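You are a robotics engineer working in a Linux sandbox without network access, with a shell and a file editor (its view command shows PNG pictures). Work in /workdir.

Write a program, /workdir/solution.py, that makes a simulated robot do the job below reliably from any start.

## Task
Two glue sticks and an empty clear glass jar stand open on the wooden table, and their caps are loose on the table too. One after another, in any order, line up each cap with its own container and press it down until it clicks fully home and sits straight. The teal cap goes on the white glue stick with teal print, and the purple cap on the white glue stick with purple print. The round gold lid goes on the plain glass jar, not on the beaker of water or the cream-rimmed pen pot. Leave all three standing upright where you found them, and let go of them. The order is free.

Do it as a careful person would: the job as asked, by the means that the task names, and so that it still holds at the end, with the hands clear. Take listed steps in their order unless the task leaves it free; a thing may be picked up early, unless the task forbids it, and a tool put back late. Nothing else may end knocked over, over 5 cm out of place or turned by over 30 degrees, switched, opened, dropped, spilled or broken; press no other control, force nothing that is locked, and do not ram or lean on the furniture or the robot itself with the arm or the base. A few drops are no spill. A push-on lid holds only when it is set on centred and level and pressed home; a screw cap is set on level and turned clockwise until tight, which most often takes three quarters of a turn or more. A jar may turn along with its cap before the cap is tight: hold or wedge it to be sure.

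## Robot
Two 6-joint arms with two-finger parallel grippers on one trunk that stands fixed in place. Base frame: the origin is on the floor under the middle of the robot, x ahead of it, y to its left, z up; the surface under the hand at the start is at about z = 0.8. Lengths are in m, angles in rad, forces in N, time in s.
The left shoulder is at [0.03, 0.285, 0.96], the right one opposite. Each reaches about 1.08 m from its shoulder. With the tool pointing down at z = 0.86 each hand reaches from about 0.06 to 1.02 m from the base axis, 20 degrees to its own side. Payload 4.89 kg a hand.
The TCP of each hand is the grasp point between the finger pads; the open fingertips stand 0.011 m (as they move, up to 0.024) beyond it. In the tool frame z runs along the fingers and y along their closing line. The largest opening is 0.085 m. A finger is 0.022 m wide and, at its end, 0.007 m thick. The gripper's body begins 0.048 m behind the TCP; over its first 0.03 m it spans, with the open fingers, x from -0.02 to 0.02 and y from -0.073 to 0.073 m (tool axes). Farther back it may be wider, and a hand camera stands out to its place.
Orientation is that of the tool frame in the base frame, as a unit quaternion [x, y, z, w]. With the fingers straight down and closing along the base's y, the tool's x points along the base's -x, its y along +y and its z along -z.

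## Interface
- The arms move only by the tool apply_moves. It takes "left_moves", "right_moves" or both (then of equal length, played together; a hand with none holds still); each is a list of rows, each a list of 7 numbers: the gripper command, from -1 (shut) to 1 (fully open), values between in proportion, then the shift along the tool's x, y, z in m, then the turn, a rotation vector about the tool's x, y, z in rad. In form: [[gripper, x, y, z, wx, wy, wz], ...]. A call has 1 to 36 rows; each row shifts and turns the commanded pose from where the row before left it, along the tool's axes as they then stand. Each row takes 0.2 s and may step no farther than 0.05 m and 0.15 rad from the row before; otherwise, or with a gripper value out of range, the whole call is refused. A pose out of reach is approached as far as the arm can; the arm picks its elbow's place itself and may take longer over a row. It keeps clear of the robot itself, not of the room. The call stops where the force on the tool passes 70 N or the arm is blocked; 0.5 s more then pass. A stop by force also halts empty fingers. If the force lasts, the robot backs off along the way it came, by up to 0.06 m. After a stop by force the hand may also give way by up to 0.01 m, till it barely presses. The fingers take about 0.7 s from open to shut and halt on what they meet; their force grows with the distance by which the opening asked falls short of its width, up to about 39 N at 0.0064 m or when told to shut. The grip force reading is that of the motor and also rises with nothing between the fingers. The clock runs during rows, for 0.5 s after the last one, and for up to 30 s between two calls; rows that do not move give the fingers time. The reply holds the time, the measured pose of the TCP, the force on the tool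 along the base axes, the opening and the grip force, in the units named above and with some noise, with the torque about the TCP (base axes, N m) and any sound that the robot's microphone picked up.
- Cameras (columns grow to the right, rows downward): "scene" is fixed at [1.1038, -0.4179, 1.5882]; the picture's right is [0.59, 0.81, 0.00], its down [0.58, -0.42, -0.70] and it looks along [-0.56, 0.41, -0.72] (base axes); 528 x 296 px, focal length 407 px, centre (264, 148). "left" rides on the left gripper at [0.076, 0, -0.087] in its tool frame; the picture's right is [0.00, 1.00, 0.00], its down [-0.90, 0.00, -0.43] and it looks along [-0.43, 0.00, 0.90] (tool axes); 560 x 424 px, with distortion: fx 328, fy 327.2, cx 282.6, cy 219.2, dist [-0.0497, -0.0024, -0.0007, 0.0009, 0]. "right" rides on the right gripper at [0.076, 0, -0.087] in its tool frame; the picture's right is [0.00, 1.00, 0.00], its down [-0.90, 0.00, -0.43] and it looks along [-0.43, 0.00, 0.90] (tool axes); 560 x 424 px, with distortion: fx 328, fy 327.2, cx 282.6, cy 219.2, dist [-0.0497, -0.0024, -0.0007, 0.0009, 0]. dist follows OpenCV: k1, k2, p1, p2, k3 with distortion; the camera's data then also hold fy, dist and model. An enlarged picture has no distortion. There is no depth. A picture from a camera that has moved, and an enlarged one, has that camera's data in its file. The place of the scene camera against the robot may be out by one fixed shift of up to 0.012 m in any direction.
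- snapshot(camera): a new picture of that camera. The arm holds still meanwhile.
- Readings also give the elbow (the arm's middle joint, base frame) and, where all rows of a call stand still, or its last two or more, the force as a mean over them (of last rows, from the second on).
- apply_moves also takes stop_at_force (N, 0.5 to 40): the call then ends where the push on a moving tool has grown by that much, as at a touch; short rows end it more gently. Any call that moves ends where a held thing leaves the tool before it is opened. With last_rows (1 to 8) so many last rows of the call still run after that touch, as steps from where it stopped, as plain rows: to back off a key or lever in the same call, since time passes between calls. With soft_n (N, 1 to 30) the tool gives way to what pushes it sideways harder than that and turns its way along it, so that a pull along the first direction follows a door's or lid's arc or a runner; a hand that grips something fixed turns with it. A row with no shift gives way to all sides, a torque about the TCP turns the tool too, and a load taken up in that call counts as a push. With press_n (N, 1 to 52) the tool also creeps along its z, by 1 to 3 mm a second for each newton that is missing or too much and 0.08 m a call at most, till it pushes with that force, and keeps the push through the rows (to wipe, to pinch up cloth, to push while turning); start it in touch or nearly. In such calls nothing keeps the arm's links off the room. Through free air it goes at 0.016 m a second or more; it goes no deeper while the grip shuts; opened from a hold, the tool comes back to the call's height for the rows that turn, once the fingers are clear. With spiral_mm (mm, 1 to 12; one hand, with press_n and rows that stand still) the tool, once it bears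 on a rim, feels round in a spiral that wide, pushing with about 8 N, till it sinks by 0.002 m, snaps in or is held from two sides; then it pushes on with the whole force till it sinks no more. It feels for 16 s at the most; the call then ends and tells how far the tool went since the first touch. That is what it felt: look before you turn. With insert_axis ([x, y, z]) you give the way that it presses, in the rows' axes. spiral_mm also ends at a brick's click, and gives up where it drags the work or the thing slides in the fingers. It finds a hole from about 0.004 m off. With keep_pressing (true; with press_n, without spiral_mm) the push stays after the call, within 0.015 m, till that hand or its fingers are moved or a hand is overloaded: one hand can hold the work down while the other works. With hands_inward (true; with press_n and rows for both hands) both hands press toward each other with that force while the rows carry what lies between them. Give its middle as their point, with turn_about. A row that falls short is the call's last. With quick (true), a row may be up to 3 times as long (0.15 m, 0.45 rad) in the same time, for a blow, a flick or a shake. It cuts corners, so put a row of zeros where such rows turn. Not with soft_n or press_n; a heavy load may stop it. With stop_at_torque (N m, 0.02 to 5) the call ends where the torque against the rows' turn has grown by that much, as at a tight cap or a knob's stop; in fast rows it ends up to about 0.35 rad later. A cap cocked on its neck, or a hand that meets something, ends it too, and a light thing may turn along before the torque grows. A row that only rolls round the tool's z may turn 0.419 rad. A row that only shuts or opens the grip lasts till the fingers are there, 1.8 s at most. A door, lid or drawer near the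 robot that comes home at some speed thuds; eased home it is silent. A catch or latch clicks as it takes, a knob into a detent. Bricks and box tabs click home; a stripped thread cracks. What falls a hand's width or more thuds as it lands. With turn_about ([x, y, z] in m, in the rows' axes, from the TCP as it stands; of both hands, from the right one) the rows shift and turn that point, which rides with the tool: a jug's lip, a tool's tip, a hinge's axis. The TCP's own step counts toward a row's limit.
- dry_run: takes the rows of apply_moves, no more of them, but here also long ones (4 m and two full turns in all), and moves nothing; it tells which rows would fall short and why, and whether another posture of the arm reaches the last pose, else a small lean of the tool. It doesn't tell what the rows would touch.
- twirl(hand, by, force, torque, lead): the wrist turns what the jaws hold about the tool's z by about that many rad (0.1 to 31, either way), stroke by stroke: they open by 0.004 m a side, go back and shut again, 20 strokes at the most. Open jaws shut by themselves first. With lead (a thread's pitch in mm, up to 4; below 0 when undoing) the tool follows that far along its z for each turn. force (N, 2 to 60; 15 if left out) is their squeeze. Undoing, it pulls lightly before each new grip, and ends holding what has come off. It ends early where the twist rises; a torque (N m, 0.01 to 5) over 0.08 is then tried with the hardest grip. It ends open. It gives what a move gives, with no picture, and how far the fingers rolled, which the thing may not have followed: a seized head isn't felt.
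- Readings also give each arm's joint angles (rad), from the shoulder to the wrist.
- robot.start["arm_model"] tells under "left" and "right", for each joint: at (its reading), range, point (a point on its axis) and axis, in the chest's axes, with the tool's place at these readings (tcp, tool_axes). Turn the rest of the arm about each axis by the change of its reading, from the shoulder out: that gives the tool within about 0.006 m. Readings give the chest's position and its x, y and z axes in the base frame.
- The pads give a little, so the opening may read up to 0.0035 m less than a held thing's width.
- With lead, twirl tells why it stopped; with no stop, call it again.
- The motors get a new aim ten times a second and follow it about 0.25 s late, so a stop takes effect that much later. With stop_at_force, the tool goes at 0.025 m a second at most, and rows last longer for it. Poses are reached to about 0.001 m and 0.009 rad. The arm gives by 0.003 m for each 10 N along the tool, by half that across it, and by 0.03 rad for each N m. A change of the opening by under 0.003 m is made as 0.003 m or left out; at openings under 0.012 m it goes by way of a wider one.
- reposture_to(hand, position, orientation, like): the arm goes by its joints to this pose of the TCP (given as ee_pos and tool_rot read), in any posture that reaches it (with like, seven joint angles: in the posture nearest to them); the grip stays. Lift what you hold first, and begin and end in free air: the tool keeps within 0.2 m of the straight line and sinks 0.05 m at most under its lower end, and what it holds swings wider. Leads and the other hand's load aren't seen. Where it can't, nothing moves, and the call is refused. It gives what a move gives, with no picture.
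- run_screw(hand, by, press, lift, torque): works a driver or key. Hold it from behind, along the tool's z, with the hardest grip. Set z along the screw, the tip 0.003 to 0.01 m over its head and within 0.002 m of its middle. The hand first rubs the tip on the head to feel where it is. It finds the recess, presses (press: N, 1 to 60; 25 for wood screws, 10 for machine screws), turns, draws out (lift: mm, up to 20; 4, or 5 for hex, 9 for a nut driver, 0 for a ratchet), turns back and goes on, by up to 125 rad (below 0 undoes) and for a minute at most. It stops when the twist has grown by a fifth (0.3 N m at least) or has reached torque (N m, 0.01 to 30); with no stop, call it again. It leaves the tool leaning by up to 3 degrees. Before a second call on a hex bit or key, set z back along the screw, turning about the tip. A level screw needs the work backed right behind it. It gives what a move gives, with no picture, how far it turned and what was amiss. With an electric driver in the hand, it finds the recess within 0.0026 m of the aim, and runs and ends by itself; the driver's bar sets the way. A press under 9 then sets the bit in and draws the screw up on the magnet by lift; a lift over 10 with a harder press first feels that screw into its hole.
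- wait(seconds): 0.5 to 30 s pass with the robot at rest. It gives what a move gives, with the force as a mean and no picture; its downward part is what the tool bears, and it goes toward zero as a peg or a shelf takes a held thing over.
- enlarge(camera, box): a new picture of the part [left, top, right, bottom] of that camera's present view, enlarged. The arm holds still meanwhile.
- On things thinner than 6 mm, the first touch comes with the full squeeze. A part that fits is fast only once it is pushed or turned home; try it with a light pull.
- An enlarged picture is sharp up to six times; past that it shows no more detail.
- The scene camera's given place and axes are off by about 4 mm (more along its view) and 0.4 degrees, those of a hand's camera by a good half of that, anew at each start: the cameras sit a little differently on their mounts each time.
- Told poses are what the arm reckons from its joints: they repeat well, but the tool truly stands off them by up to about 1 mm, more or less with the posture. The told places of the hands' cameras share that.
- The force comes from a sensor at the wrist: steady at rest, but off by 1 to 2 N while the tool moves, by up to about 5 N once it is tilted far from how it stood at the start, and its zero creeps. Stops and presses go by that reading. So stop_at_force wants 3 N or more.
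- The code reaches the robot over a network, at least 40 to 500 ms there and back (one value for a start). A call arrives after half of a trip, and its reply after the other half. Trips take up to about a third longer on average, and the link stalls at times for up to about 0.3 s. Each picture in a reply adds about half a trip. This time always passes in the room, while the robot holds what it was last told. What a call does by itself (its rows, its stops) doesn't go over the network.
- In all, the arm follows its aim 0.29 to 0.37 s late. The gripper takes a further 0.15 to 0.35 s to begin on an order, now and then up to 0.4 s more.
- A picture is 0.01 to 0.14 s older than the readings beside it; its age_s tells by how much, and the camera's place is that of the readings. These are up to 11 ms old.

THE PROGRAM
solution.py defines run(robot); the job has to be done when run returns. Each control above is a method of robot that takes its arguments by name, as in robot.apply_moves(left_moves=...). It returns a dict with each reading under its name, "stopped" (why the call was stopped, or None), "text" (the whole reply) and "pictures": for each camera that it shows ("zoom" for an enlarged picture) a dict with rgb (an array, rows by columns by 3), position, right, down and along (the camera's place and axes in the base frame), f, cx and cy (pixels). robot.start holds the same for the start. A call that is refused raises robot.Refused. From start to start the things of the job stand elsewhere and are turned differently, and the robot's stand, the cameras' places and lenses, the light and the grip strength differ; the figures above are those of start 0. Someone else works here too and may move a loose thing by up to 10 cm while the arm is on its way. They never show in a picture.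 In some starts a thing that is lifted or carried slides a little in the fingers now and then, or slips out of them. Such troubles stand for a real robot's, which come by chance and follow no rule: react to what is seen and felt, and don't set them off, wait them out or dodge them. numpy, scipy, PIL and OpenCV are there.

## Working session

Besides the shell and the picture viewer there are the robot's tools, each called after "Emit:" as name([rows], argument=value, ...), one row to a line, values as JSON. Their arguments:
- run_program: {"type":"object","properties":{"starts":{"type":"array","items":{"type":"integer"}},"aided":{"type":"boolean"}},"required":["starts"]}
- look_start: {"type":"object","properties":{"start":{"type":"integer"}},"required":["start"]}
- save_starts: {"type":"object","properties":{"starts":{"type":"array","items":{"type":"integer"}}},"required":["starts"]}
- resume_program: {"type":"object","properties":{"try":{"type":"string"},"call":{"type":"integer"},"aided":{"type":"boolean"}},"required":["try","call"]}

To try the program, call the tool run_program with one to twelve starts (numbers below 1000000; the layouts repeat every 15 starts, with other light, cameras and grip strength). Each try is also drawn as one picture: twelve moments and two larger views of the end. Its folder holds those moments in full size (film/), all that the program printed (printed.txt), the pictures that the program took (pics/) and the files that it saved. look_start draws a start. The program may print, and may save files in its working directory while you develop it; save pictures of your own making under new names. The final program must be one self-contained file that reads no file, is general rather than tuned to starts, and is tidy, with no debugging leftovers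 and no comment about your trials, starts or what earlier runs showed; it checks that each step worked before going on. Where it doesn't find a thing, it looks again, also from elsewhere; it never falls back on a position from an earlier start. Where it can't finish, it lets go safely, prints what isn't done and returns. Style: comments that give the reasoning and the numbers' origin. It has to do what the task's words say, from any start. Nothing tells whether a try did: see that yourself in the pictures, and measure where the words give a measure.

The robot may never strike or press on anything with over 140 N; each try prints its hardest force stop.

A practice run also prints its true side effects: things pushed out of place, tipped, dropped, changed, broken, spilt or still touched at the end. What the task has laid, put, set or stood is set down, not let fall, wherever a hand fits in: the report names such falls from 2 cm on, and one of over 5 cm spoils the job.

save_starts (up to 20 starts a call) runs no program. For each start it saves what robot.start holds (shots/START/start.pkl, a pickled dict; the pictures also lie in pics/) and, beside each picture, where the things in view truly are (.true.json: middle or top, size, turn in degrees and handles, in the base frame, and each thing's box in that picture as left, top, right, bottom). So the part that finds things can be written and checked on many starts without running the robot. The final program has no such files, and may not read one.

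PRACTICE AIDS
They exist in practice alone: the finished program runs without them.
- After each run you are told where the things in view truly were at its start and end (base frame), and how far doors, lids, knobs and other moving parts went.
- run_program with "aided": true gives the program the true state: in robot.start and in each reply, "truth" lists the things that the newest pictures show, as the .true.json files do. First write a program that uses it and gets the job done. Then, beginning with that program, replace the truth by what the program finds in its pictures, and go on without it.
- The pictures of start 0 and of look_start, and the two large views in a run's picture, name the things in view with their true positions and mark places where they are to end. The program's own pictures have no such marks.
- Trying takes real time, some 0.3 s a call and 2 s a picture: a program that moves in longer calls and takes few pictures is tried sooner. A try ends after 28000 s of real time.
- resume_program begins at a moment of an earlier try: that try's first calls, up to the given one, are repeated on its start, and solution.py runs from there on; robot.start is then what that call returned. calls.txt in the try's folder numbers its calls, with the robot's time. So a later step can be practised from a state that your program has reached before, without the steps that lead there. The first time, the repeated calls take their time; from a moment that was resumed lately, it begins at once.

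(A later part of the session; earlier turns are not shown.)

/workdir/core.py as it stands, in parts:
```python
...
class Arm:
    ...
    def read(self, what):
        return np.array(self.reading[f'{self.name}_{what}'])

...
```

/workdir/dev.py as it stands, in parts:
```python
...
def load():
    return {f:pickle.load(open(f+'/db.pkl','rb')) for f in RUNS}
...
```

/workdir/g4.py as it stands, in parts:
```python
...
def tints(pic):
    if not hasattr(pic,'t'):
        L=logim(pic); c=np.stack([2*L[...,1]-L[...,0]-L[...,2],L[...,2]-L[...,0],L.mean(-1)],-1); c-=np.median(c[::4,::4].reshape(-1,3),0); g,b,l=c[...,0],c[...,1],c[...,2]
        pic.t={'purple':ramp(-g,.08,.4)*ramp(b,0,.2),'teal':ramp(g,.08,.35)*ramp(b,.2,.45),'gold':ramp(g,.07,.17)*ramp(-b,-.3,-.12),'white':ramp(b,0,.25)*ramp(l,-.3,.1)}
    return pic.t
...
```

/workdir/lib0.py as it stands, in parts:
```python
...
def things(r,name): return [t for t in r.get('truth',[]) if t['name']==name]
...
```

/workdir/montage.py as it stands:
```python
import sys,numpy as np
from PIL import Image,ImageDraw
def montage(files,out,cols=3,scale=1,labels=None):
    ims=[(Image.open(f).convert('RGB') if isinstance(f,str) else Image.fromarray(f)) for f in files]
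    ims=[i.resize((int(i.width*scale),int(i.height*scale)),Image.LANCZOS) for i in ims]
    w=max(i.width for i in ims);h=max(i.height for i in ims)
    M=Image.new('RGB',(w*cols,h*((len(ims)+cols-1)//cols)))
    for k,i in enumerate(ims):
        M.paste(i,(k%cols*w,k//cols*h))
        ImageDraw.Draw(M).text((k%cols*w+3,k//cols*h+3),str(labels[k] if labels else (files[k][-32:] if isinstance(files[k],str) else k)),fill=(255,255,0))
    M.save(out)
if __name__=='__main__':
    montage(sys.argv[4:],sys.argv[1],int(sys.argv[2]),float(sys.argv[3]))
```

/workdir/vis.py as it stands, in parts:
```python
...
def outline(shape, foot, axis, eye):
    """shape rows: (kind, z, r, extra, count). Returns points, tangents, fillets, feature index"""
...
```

View /workdir/v/b.png

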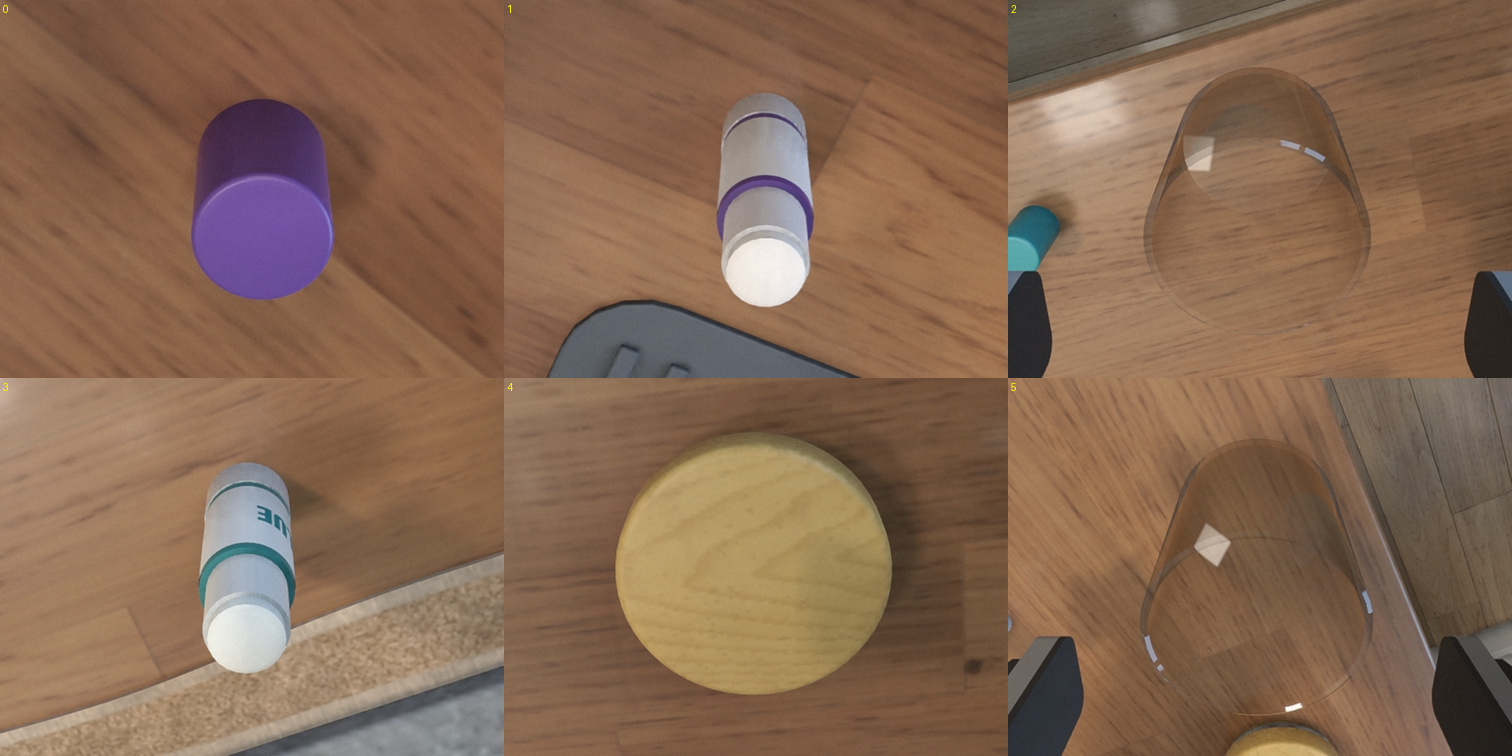

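```bash
cd /workdir && time python3 g2.py; python3 - <<'EOF'
import pickle,numpy as np
s=pickle.load(open('shots/0/start.pkl','rb'))
print(list(s)); print(np.array(s['arm_model']['left']['range']).round(2))
print({k:v for k,v in s['pictures']['left'].items() if k!='rgb'})
EOF
cat tab.py | head -30; tail -12 runs/008_start0/printed.txt | cut -c1-300
```

```text
glue stick near [ 0.22 12.53  0.  ] mad 0.11
glue stick side [ 1.   12.56 13.  ] mad 0.14
glue stick side [21.   12.27 58.  ] mad 0.12
glue stick near [16.03 12.22  0.  ] mad 0.3
glue stick near [19.4  12.34  0.  ] mad 0.23
glue stick near [58.28 12.12  0.  ] mad 0.13
glue stick near [60.78 10.23  0.  ] mad 0.1
glue stick side [63.   10.26 81.  ] mad 0.14
glue stick far [85.2   9.06  0.  ] mad 0.11
glue stick cap near [-0.77 12.46  0.  ] mad 0.1
glue stick cap side [ 1.   12.47 33.  ] mad 0.21
glue stick cap far [32.94 11.45  1.  ] mad 0.12
lid near [ 9.97 42.43  0.  ] mad 0.22
lid side [11.  42.5 22. ] mad 0.15
lid far [21.83 40.01  2.5 ] mad 0.12
button jar near [ 3.1 42.3  0. ] mad 0.16
button jar side [  8.    42.35 101.  ] mad 0.24
button jar all [103.51  42.37   0.  ] mad 0.43
button jar all [103.53  39.33   0.  ] mad 0.32
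cam sd [1.62 1.19 1.87 2.76 1.6  1.47] mean [-0.55 -0.12 -0.49 -0.59  2.74  0.79]
obj 0.45 view [0.11 0.1  0.19]
['stopped', 'text', 't', 'left_ee_pos', 'left_tool_rot', 'left_wrist_force', 'left_wrist_torque', 'left_width', 'left_grip_force', 'left_joint angles', 'left_elbow', 'right_ee_pos', 'right_tool_rot', 'right_wrist_force', 'right_wrist_torque', 'right_width', 'right_grip_force', 'right_joint angles', 'right_elbow', 'chest position', 'chest axes', 'pictures', 'arm_model']
[[-2.97  2.97]
 [-1.66  1.95]
 [ 0.    0.  ]
 [ 0.03  2.86]
 [-1.15  4.76]
 [-2.97  2.97]
 [-3.05  3.05]]
{'position': array([0.4564, 0.1755, 1.1534]), 'right': array([-6.0e-04,  1.0e+00, -1.2e-03]), 'down': array([0.9026, 0.001 , 0.4304]), 'along': array([ 4.304e-01, -9.000e-04, -9.026e-01]), 'f': 328.0, 'cx': 282.6, 'cy': 219.2, 'fy': 327.2, 'dist': array([-0.0497, -0.0024, -0.0007,  0.0009,  0.    ]), 'model': 'radial', 'age_s': 0.12}
import json,pickle,numpy as np,sys
for i in map(int,sys.argv[1:]):
    s=pickle.load(open(f'shots/{i}/start.pkl','rb'))
    T={}
    for c in ['scene','left','right']:
        for t in json.load(open(f'shots/{i}/pics/000_{c}.true.json'))['things']:
            T[(t['name'],tuple(t['centre']))]=t
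    print(i,'L',s['left_ee_pos'],'R',s['right_ee_pos'],'cam',s['pictures']['scene']['position'],s['pictures']['scene']['f'],s['pictures']['left']['f'],s['pictures']['left']['rgb'].shape)
    print('   ',' | '.join(f"{k[0].replace('glue stick','gs')} {k[1][0]:.3f},{k[1][1]:.3f},{k[1][2]:.3f}"+(f" d{t['size'][0]} h{t['size'][2]}" if i<2 and 'size' in t else '') for k,t in sorted(T.items()) if i<2 or any(w in k[0] for w in['glue','jar','lid','cup','pen'])))
resync [-0.2  0.3  4.3]
lid [0.719, -0.016, 0.908] tilt0 z[0.896, 0.921] | button jar [0.719, -0.016, 0.852] tilt0 z[0.8, 0.904]
   SOUND heard: snap snap
STOP stopped in row 1 (left hand): the force on the tool changed by as much as was asked; the c
touch left t 48.2 [0.7191, -0.016, 0.9445] [-0.001, 1.0, 0.0, 0.0] F [0.8, 0.4, 1.5] T [-0.06, 0.1, 0.0] w 0.0 31.4 True
press30 left t 50.4 [0.7191, -0.0161, 0.9437] [-0.001, 1.0, -0.001, 0.003] F [-4.1, 3.3, 30.3] T [0.02, 0.29, 0.0] w 0.0 28.7 False
[] lid [0.719, -0.016, 0.907] tilt0 z[0.894, 0.92] | button jar [0.719, -0.016, 0.852] tilt0 z[0.8, 0.904]
press50 left t 52.6 [0.7191, -0.0161, 0.9436] [-0.001, 1.0, -0.002, 0.004] F [-6.4, 4.9, 49.0] T [0.06, 0.46, 0.0] w 0.0 28.9 False
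[] lid [0.719, -0.016, 0.907] tilt0 z[0.894, 0.92] | button jar [0.719, -0.016, 0.852] tilt0 z[0.8, 0.904]
resync [ -0.1   0.1 -19.6]
resync [ 0.2 -0.3 26. ]
lid [0.719, -0.016, 0.907] tilt0 z[0.894, 0.92] | button jar [0.719, -0.016, 0.852] tilt0 z[0.8, 0.904]
real	0m8.242s
user	0m7.503s
sys	0m0.812s
```

```bash
mkdir -p /workdir/src && cd /workdir && mv solution.py e6.py && cat > src/a_model.py <<'EOF'
"""Puts the caps on two glue sticks and the lid on a glass jar.

All six things are bodies of revolution of known size, so they are found and measured by
fitting their outlines to pictures from the hand cameras. Each cover (cap or lid) is picked
up, measured in the fingers, centred over its container, slid on until it meets its catch,
let go, and pressed home with the shut fingertips. Lengths are in m unless marked.
"""
from dataclasses import dataclass

import cv2
import numpy as np
from scipy.ndimage import maximum_filter
from scipy.spatial.transform import Rotation

UP = np.array([0.0, 0.0, 1.0])
FLAT = np.array([1.0, 1.0, 0.0])
TABLE = 0.8          # as given; each camera refines it from the things standing on it
OPEN = 0.085         # largest opening of the jaws
CARRY = TABLE + 0.175   # TCP height at which a held cap clears the lidded jar by 2 cm
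LOOK = TABLE + 0.24     # TCP height that also clears bottles and other tall clutter
SURVEY = TABLE + 0.3    # from here a cap is still some 20 px wide


class Setback(Exception):
    """A step did not work out; the pair is begun anew from what is then seen."""


def outline_mm(*rows):
    """Edges of a body of revolution, given in mm above its foot and from its axis.

    ('near' | 'far' | 'all', height, radius, rounding, samples) is that part of a circle as
    the camera sees it; ('side', from height, radius, to height, samples) the two flanks.
    """
    return tuple((part, z / 1000, r / 1000, more / 1000, n) for part, z, r, more, n in rows)


@dataclass(frozen=True)
class Cover:
    radius: float
    height: float
    outline: tuple
    grip: float       # height above the foot at which the pads take it
    inset: float      # how far behind the fingertips that spot lies
    opening: float    # of the jaws, to come down around it
    sidle: float      # how far off centre the hand comes down and goes up


@dataclass(frozen=True)
class Container:
    radius: float
    height: float
    outline: tuple
    covered: tuple    # the edges that still show with the cover on or just above it
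    ledge: float      # lowest edge on which a cover that is off centre comes to rest
    home: float       # height of the cover's foot once it has clicked home


# Sizes are measured from enlarged pictures of the things. The lid is as wide as the open
# jaws, so they come down where it is narrower and slide along to its middle.
CAP = Cover(0.0125, 0.035, outline_mm(
    ('near', 0, 12.46, 0, 30), ('side', 1, 12.46, 33, 30), ('far', 33.7, 11.45, 1, 36)),
    grip=0.020, inset=0.012, opening=0.045, sidle=0.0)
LID = Cover(0.0425, 0.025, outline_mm(
    ('near', 10.7, 42.43, 0, 40), ('side', 11, 42.45, 22, 10), ('far', 22.6, 40, 2.5, 60)),
    grip=0.018, inset=0.0045, opening=OPEN, sidle=0.028)
STICK_BODY = outline_mm(
    ('near', 1, 12.53, 0, 16), ('side', 2, 12.55, 13, 8), ('side', 21, 12.26, 56, 26),
    ('near', 59, 12.12, 0, 20))
STICK = Container(0.0125, 0.0875, STICK_BODY + outline_mm(
    ('near', 61.5, 10.24, 0, 18), ('side', 63, 10.25, 81, 16), ('far', 86, 9.06, 0, 20)),
    covered=STICK_BODY, ledge=0.0825, home=0.062)
JAR_BODY = outline_mm(('near', 3.9, 42.3, 0, 40), ('side', 8, 42.35, 101, 50))
JAR = Container(0.0425, 0.1042, JAR_BODY + outline_mm(
    ('all', 104.2, 42.35, 0, 50), ('all', 104.2, 39.35, 0, 40)),
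    covered=JAR_BODY, ledge=0.1042, home=0.095)


@dataclass(eq=False)
class Thing:
    name: str
    kind: object
    tint: str
    foot: np.ndarray = None    # middle of its lower end, base frame; None while not found
    cover: object = None       # for a container: the cover that sits on it
    on: object = None          # for a cover: the container that it sits on


def turn(vector):
    return cv2.Rodrigues(np.asarray(vector, float))[0]


def unit(v):
    return v / np.maximum(np.linalg.norm(v, axis=-1, keepdims=True), 1e-12)


def length(v):
    return float(np.linalg.norm(v))


def ramp(x, low, high):
    return np.clip((x - low) / (high - low), 0, 1)


def ring(radius, z, count=8):
    angles = np.arange(count) * 2 * np.pi / count
    return np.c_[radius * np.cos(angles), radius * np.sin(angles), np.full(count, z)]


def grid(*spans):
    """All combinations of the given values, one in each row of the last axis."""
    return np.stack(np.meshgrid(*spans, indexing='ij'), -1)


def around(reach, step):
    n = int(round(reach / step))
    return np.arange(-n, n + 1) * step


def hull(kind, foot, axis=UP, margin=0.0):
    """Points on the two end circles of the cylinder that encloses a thing."""
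    across = np.linalg.svd(axis[None])[2][1:]
    circle = ring(kind.radius + margin, 0, 16)[:, :2] @ across
    return np.r_[foot + circle, foot + circle + kind.height * axis]


def fingertip(opening):
    """Tool z of the fingertips: they swing on 57 mm links, from 0.011 (open) to 0.024."""
    return np.sqrt(0.0572 ** 2 - (opening / 2 - 0.005) ** 2) - 0.033


def hand_boxes(opening):
    """The hand as boxes (x, y and z ranges, tool frame), from its data and its pictures."""
    tip, half = fingertip(opening), opening / 2
    finger = [((-0.011, 0.011), (half, half + 0.007), (tip - 0.038, tip)),
              ((-0.011, 0.011), (half, half + 0.014), (tip - 0.042, tip - 0.006)),
              ((-0.02, 0.02), (half, half + 0.031), (-0.06, tip - 0.04))]
    return finger + [(x, (-y[1], -y[0]), z) for x, y, z in finger] + [
        ((-0.02, 0.02), (-0.073, 0.073), (-0.1, -0.048)),     # palm and knuckles
        ((-0.055, 0.045), (-0.04, 0.04), (-0.2, -0.083)),     # wrist
        ((0.045, 0.1), (-0.022, 0.022), (-0.115, -0.083))]    # camera
EOF
cat > src/b_vision.py <<'EOF'


# ---------------------------------------------------------------------------- pictures

def sample(image, pixels):
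    """The image at the given pixels (any shape, two dimensions at least), 0 outside."""
    pixels = pixels.astype(np.float32)
    flat = pixels.reshape(-1, pixels.shape[-2], 2)
    parts = [cv2.remap(image, flat[i:i + 30000], None, cv2.INTER_LINEAR)
             for i in range(0, len(flat), 30000)]
    return np.concatenate(parts).reshape(*pixels.shape[:-1], -1)


class Picture:
    """An undistorted picture with the camera that took it."""

    def __init__(self, data, shift=np.zeros(3), twist=np.zeros(3)):
        rgb, self.f = data['rgb'], data['f']
        self.centre = np.array([data['cx'], data['cy']]) - 0.5
        self.eye = np.array(data['position']) + shift
        self.axes = np.array([data['right'], data['down'], data['along']]) @ turn(twist).T
        if 'dist' in data:
            cx, cy = self.centre
            lens, ideal = (np.array([[self.f, 0, cx], [0, fy, cy], [0, 0, 1]])
                           for fy in (data['fy'], self.f))
            rgb = cv2.undistort(rgb, lens, np.array(data['dist'], float), None, ideal)
        self.rgb = rgb  #DBG
        # In logarithms an edge or a colour is the same in light and shade; the 25 keeps
        # the grain of dark parts from counting.
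        self.log = cv2.GaussianBlur(np.log(rgb.astype(np.float32) + 25), (0, 0), 0.8)
        self.free = np.zeros(rgb.shape[:2], np.float32)
        self.free[6:-6, 6:-6] = 1
        self.fields, self.tints = {}, None

    def project(self, points):
        c = (points - self.eye) @ self.axes.T
        return self.centre + self.f * c[..., :2] / np.maximum(c[..., 2:], 0.01)

    def at(self, image, points):
        return sample(image, self.project(points))[..., 0]

    def hide(self, points):
        """Marks what lies behind the convex body with these corners as unseen."""
        corners = cv2.convexHull(np.clip(self.project(points), -2e4, 2e4).astype(np.int32))
        cv2.fillConvexPoly(self.free, corners, 0)

    def tint(self, name):
        """How well each pixel fits a colour, 0 to 1.

        Colours are taken against the picture's median, the wooden table, which cancels the
        camera's cast. Each ramp runs from just beyond the wood to the thing's own value.
        """
        if self.tints is None:
            r, g, b = np.moveaxis(self.log - np.median(self.log[self.free > 0], 0), -1, 0)
            green, blue, light = 2 * g - r - b, b - r, (r + g + b) / 3
            self.tints = {'purple': ramp(-green, 0.08, 0.4) * ramp(blue, 0, 0.2),
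                          'teal': ramp(green, 0.08, 0.35) * ramp(blue, 0.2, 0.45),
                          'gold': ramp(green, 0.07, 0.17) * ramp(-blue, -0.3, -0.12),
                          'white': ramp(blue, 0, 0.25) * ramp(light, -0.3, 0.1)}
        return self.tints[name]

    def field(self, blur):
        """Edge direction (as doubled angle) at each pixel, less that of the surroundings.

        Scaling by the picture's own grain lets the faint edges of glass count as much as
        strong ones; subtracting the surroundings removes the lines of the wood.
        """
        if blur not in self.fields:
            gx, gy = cv2.Sobel(self.log, -1, 1, 0), cv2.Sobel(self.log, -1, 0, 1)
            tensor = np.stack([gx * gx - gy * gy, 2 * gx * gy, gx * gx + gy * gy], -1).sum(2)
            tensor = cv2.GaussianBlur(tensor, (0, 0), 0.7)
            way = tensor[..., :2] / (tensor[..., 2:] + 3 * np.median(tensor[..., 2]) + 1e-6)
            self.fields[blur] = (cv2.GaussianBlur(way, (0, 0), blur)
                                 - cv2.GaussianBlur(way, (0, 0), 3 * blur + 5))
        return self.fields[blur]

    def contour(self, outline, foot, axis):
        """Samples along a thing's visible edges: points, pixels and the pixels' normals."""
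        foot = np.asarray(foot)[..., None, :]
        toward = self.eye - foot
        toward = toward - (toward @ axis)[..., None] * axis
        away = np.linalg.norm(toward, axis=-1)
        u = unit(toward)
        v = np.cross(axis, u)
        points, tangents, rounding = [], [], []
        for part, z, radius, more, count in outline:
            graze = np.arccos(radius / np.maximum(away, radius))
            s = (np.arange(count) + 0.5) / count * 2 - 1
            angle = {'side': graze * np.sign(s), 'near': graze * s, 'all': np.pi * s + 0 * graze,
                     'far': np.pi + (np.pi - graze) * s}[part][..., None]
            cos, sin = np.cos(angle), np.sin(angle)
            flank = part == 'side'
            heights = z + (more - z) * np.abs(s) * flank
            points.append(foot + heights[:, None] * axis + radius * (cos * u + sin * v))
            tangents.append(np.sign(sin) * axis if flank else cos * v - sin * u)
            rounding.append(np.full(count, 0 if flank else more))
        points, tangents = np.concatenate(points, -2), np.concatenate(tangents, -2)
        pixels = self.project(points)
        normals = unit(self.project(points + 1e-4 * tangents) - pixels)[..., ::-1] * [-1, 1]
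        scale = self.f / np.maximum((points - self.eye) @ self.axes[2], 0.01)
        return points, pixels + normals * (np.concatenate(rounding) * scale)[..., None], normals

    def match(self, outline, feet, axis=UP, blur=1.0):
        """How well the outline lies on edges at each of the places; about 0 by chance."""
        _, pixels, normals = self.contour(outline, feet, axis)
        way, seen = sample(self.field(blur), pixels), sample(self.free, pixels)[..., 0]
        nx, ny = normals[..., 0], normals[..., 1]
        agree = way[..., 0] * (nx * nx - ny * ny) + way[..., 1] * 2 * nx * ny
        return (agree * seen).sum(-1) / np.maximum(seen.sum(-1), 0.5 * seen.shape[-1])

    def nearest_edges(self, pixels, normals, reach):
        """For each sample, how far along its normal the edge lies (px), and its contrast."""
        steps = around(reach + 1, 0.5)
        line = pixels[:, None] + steps[:, None] * normals[:, None]
        along = (normals[:, ::-1] * [1, -1])[:, None]
        profile = np.mean([sample(self.log, line + k * along) for k in around(3, 1.5)], 0)
        slope = np.linalg.norm(profile[:, 2:] - profile[:, :-2], axis=-1)
        before, here, after, steps = slope[:, :-2], slope[:, 1:-1], slope[:, 2:], steps[2:-2]
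        peaks = (here >= before) & (here > after)
        best = np.arange(len(pixels)), np.argmax(peaks * here * np.exp(-(steps / reach) ** 2), 1)
        a, b, c = before[best], here[best], after[best]
        shift = steps[best[1]] + 0.25 * peaks[best] * (a - c) / np.minimum(a - 2 * b + c, -1e-6)
        return shift, b * peaks[best] * sample(self.free, line)[..., 0].min(1)

    def fit(self, outline, foot, axis, shifts, tilts=()):
        """Moves an outline onto its edges by least squares.

        shifts and tilts are the ways in which it may move, each as long as is likely.
        Returns foot, axis, the covariance of the shift, and the match there.
        """
        ways = np.array([np.r_[s, 0, 0, 0] for s in shifts] + [np.r_[0, 0, 0, t] for t in tilts])
        gone = np.zeros(len(ways))
        for reach in (7, 7, 5, 5, 4, 3, 3, 3):
            points, pixels, normals = self.contour(outline, foot, axis)
            shift, contrast = self.nearest_edges(pixels, normals, reach)
            off_axis = (normals * (pixels - self.centre)).sum(1) / self.f
            pull = np.c_[normals, -off_axis] @ self.axes
            pull *= (self.f / ((points - self.eye) @ self.axes[2]))[:, None]
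            middle = points.mean(0)
            jacobian = np.c_[pull, np.cross(points - middle, pull)] @ ways.T
            # Edges under 3 % contrast and those far from the outline count less.
            weight = np.minimum(contrast / 0.03, 1) / (1 + (4 * shift / reach) ** 2)
            normal = jacobian.T @ (jacobian * weight[:, None]) + np.eye(len(ways))
            step = np.linalg.solve(normal, jacobian.T @ (weight * shift) - gone)
            gone += step
            move = step @ ways
            tilt = turn(move[3:])
            foot, axis = middle + move[:3] + tilt @ (foot - middle), tilt @ axis
        spread = ways[:, :3].T @ np.linalg.solve(normal, ways[:, :3])
        dbg_fit(self, outline, foot, axis)  #DBG
        return foot, axis, spread, float(self.match(outline, foot[None], axis)[0])

    def best_match(self, outline, feet, axes, step):
        """The best of the given places and axes, which lie about step apart."""
        feet = feet.reshape(-1, 3)
        blur = round(max(1.0, 0.6 * step * self.f / length(feet.mean(0) - self.eye)), 1)
        scores = np.array([self.match(outline, feet, axis, blur) for axis in axes])
        i, j = np.unravel_index(scores.argmax(), scores.shape)
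        return feet[j], axes[i]

    def greenness(self, points):
        """Well above 0 on teal, well below on purple, whatever the light."""
        return float(np.median(sample(self.log, self.project(points)[None])[0] @ [-1, 2, -1]))

    def evidence(self, thing, feet):
        """Signs in a wide picture that the thing stands at each of the places."""
        if thing.kind is JAR:
            sparse = [(*row[:4], row[4] // 4 * 2) for row in JAR.outline[:3]]
            return 5 * self.match(sparse, feet, blur=2.0)
        feet, tint = feet[:, None], self.tint(thing.tint)

        def share(image, offsets):
            return self.at(image, feet + offsets).mean(1)

        if thing.kind is LID:     # gold within its rim, and not outside
            return (share(tint, np.r_[ring(0.032, 0.02), ring(0.012, 0.02, 3)])
                    - share(tint, ring(0.066, 0.014)))
        if thing.kind is CAP:     # a lone blob of its size, standing or lying
            disc = ring(1, 0)[:, :2] @ self.axes[:2]
            return (share(tint, 0.008 * disc + 0.016 * UP)
                    - 1.5 * share(tint, 0.034 * disc + 0.016 * UP))
        # A stick is a narrow white column with a coloured ring at its shoulder.
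        front = unit((self.eye - feet) * FLAT)
        side, white = np.cross(UP, front), self.tint('white')
        column = np.outer([0.01, 0.03, 0.045, 0.075, 0.085], UP)
        beside = np.minimum(share(white, column + 0.02 * side), share(white, column - 0.02 * side))
        body = (share(white, column + 0.008 * front) - 0.5 * beside
                - share(tint, column[1:] + 0.008 * front))
        arc = around(0.9, 0.45)[:, None]
        band = share(cv2.dilate(tint, np.ones((3, 3))),
                     0.0605 * UP + 0.0115 * (front * np.cos(arc) + side * np.sin(arc)))
        return np.clip(body, 0, 1) * (0.25 + 1.5 * np.minimum(band, 0.5))


def likely_places(pictures, thing, xs, ys):
    """Places on the table where wide pictures suggest the thing, the likeliest first."""
    feet = grid(xs, ys, [TABLE])[:, :, 0]
    body = np.r_[ring(thing.kind.radius, 0, 3), ring(thing.kind.radius, thing.kind.height, 3)]
    total, weight = np.zeros(feet.shape[:2]), np.zeros(feet.shape[:2])
    for picture in pictures:
        seen = picture.at(picture.free, feet[:, :, None] + body).mean(-1) > 0.8
        if seen.any():
            # A view counts fully from 0.9 px per mm on.
            worth = np.minimum(picture.f / np.linalg.norm(feet[seen] - picture.eye, axis=1) / 900, 1)
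            total[seen] += worth * picture.evidence(thing, feet[seen])
            weight[seen] += worth
    score = total / (weight + 0.7)     # so that several views outweigh a single one
    peaks = (score == maximum_filter(score, 13)) & (score > max(0.08, 0.3 * score.max()))
    order = np.argsort(-score[peaks])[:4]
    dbg('places', thing.name, [(*feet[peaks][i][:2].round(3).tolist(), round(score[peaks][i], 2)) for i in order])  #DBG
    return list(feet[peaks][order])
EOF
cat > src/dbg.py <<'EOF'
import time, pickle
np.set_printoptions(suppress=True, linewidth=200, legacy='1.25')
_LOG = {'f': None, 'n': 0, 'save': True, 't': 0.0}
def dbg(*a):
    if _LOG['f'] is None: _LOG['f'] = open('log.txt', 'w')
    print(f"[{_LOG['t']:.0f}]", *a, file=_LOG['f'], flush=True)
def mm(v, d=2): return (np.asarray(v) * 1000).round(d)
def dbg_fit(pic, outline, foot, axis):
    _LOG['n'] += 1
    if not _LOG['save']: return
    im = (pic.rgb * (0.6 + 0.4 * pic.free[..., None])).astype(np.uint8)
    for p in pic.contour(outline, foot, axis)[1]:
        if abs(p).max() < 5000: cv2.circle(im, tuple(int(v) for v in p * 16), 12, (255, 0, 0), -1, cv2.LINE_AA, 4)
    _LOG['last'] = im
    if _LOG['save'] is True: cv2.imwrite(f"fit{_LOG['n']:03d}.jpg", im[..., ::-1])
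EOF
```

```text
(no output)
```

```bash
cd /workdir && cat > dv.py <<'EOF'
import glob,sys,os
os.chdir('/workdir')
for _f in ('dbg','a_model','b_vision'): exec(open(f'/workdir/src/{_f}.py').read())
from montage import montage
_LOG['save']='mem'
def dbg(*a): pass
RUNS=['runs/010_start12']+sorted(glob.glob('runs/011*'))
def load(): return {f:pickle.load(open(f+'/db.pkl','rb')) for f in RUNS}
KN={'glue stick':STICK,'glue stick cap':CAP,'lid':LID,'button jar':JAR}
EOF
cat > t2.py <<'EOF'
exec(open('dv.py').read())
D=load(); R={}; t0=time.time()
rng=np.random.default_rng(0)
for f,(DB,T) in D.items():
    for d in DB:
        if d['tag']!='close': continue
        pic=Picture(d); k=KN[d['name']]; P=np.r_[d['P'][:2],.8]
        g=P+np.r_[rng.uniform(-.006,.006,2),0]
        foot,_=pic.best_match(k.outline,g+grid(around(.012,.001),around(.012,.001),[0]),[UP],.001)
        foot,_,C,q=pic.fit(k.outline,foot,UP,.004*np.eye(3))
        u=unit((pic.eye-foot)*FLAT)
        pts={STICK:foot+.0605*UP+.0112*np.array([u*np.cos(a)+np.cross(UP,u)*np.sin(a) for a in around(.9,.15)]),CAP:foot+ring(.007,.035),LID:foot+ring(.025,.025),JAR:foot+ring(.025,.12)}[k]
        gr=pic.greenness(pts); med=np.median(pic.log.reshape(-1,3),0)@[-1,2,-1]
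        # false: another kind's / displaced
        g2=P+unit(np.r_[rng.normal(size=2),0])*.03
        f2,_=pic.best_match(k.outline,g2+grid(around(.008,.001),around(.008,.001),[0]),[UP],.001); f2,_,_,q2=pic.fit(k.outline,f2,UP,.004*np.eye(3))
        qb=pic.match(k.covered,foot[None])[0] if hasattr(k,'covered') else 0
        R.setdefault(d['name'],[]).append((q,q2,qb,gr,med,*mm(foot-P),*mm(np.sqrt(np.linalg.eigvalsh(C)))))
print(time.time()-t0)
for n,r in R.items():
    r=np.array(r); print(n,len(r)); print(' q',np.sort(r[:,0]).round(2)[[0,1,2,-1]],'false',np.sort(r[:,1]).round(2)[-4:],'body',np.sort(r[:,2]).round(2)[[0,1,-1]]); print(' green',np.sort(r[:,3]).round(2)); print(' rel',np.sort(r[:,3]-r[:,4]).round(2),'med',r[:,4].min().round(2),r[:,4].max().round(2)); print(' err',abs(r[:,5:8]).max(0),'sd',r[:,8:].mean(0).round(2))
EOF
python3 t2.py
```

```text
Traceback (most recent call last):
  File "/workdir/t2.py", line 1, in <module>
    exec(open('dv.py').read())
    ~~~~^^^^^^^^^^^^^^^^^^^^^^
  File "<string>", line 3, in <module>
  File "<string>", line 2, in <module>
NameError: name 'np' is not defined
```

```bash
cd /workdir && sed -i '1s/.*/import time, pickle, cv2, numpy as np/' src/dbg.py && python3 t2.py
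```

```text
9.853232622146606
glue stick cap 28
 q [0.46 0.46 0.47 0.59] false [0.12 0.12 0.12 0.13] body [0. 0. 0.]
 green [-0.84 -0.82 -0.78 -0.78 -0.76 -0.75 -0.72 -0.69 -0.68 -0.65 -0.62 -0.51 -0.45 -0.41  0.44  0.45  0.47  0.5   0.51  0.59  0.68  0.72  0.73  0.73  0.76  0.77  0.83  0.84]
 rel [-0.79 -0.75 -0.73 -0.73 -0.73 -0.68 -0.68 -0.62 -0.62 -0.57 -0.55 -0.45 -0.39 -0.3   0.44  0.46  0.47  0.54  0.58  0.63  0.67  0.7   0.74  0.74  0.75  0.76  0.76  0.82] med -0.11 0.06
 err [3.52 4.94 3.38] sd [0.02 0.03 0.29]
glue stick 28
 q [0.45 0.46 0.46 0.58] false [0.11 0.11 0.12 0.12] body [0.41 0.43 0.6 ]
 green [-0.72 -0.7  -0.69 -0.68 -0.67 -0.66 -0.66 -0.64 -0.63 -0.6  -0.58 -0.58 -0.58 -0.5   0.49  0.55  0.56  0.57  0.58  0.59  0.59  0.59  0.6   0.61  0.62  0.63  0.66  0.66]
 rel [-0.7  -0.7  -0.69 -0.65 -0.63 -0.63 -0.62 -0.61 -0.6  -0.59 -0.56 -0.56 -0.52 -0.5   0.52  0.53  0.55  0.55  0.57  0.57  0.58  0.59  0.61  0.61  0.63  0.66  0.67  0.69] med -0.07 0.05
 err [4.33 5.05 3.99] sd [0.03 0.04 0.36]
button jar 14
 q [0.25 0.26 0.28 0.42] false [0.06 0.07 0.08 0.09] body [0.31 0.36 0.54]
 green [-0.04 -0.03 -0.02 -0.01 -0.01 -0.   -0.    0.    0.01  0.02  0.02  0.02  0.03  0.03]
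 rel [-0.04 -0.03 -0.02 -0.02 -0.02 -0.01 -0.01  0.    0.    0.01  0.01  0.02  0.02  0.02] med -0.03 0.07
 err [3.03 2.3  5.03] sd [0.04 0.05 0.18]
lid 14
 q [0.16 0.24 0.49 0.55] false [0.05 0.05 0.05 0.05] body [0. 0. 0.]
 green [0.18 0.19 0.2  0.2  0.21 0.22 0.23 0.23 0.23 0.23 0.23 0.24 0.27 0.28]
 rel [0.2  0.2  0.23 0.23 0.24 0.24 0.25 0.25 0.25 0.25 0.27 0.27 0.28 0.29] med -0.06 0.03
 err [4.48 3.01 5.31] sd [0.04 0.04 0.19]
```

```bash
cd /workdir && cat > t3.py <<'EOF'
exec(open('dv.py').read())
D=load(); ims=[]
for f,(DB,T) in D.items():
    for d in DB:
        if d['tag']!='close' or d['name'] not in('lid','button jar'): continue
        pic=Picture(d); k=KN[d['name']]; P=np.r_[d['P'][:2],.8]
        f0,_=pic.best_match(k.outline,P+grid(around(.016,.001),around(.016,.001),[0]),[UP],.001)
        foot,_,C,q=pic.fit(k.outline,f0,UP,.004*np.eye(3))
        ims.append((q,_LOG['last'],f"{q:.2f} {mm(f0-P)} {mm(foot-P)}"))
ims.sort(key=lambda t:t[0]); montage([i[1] for i in ims[:6]],'v/a.png',3,.9,[i[2] for i in ims])
EOF
python3 t3.py
```

```text
(no output)
```

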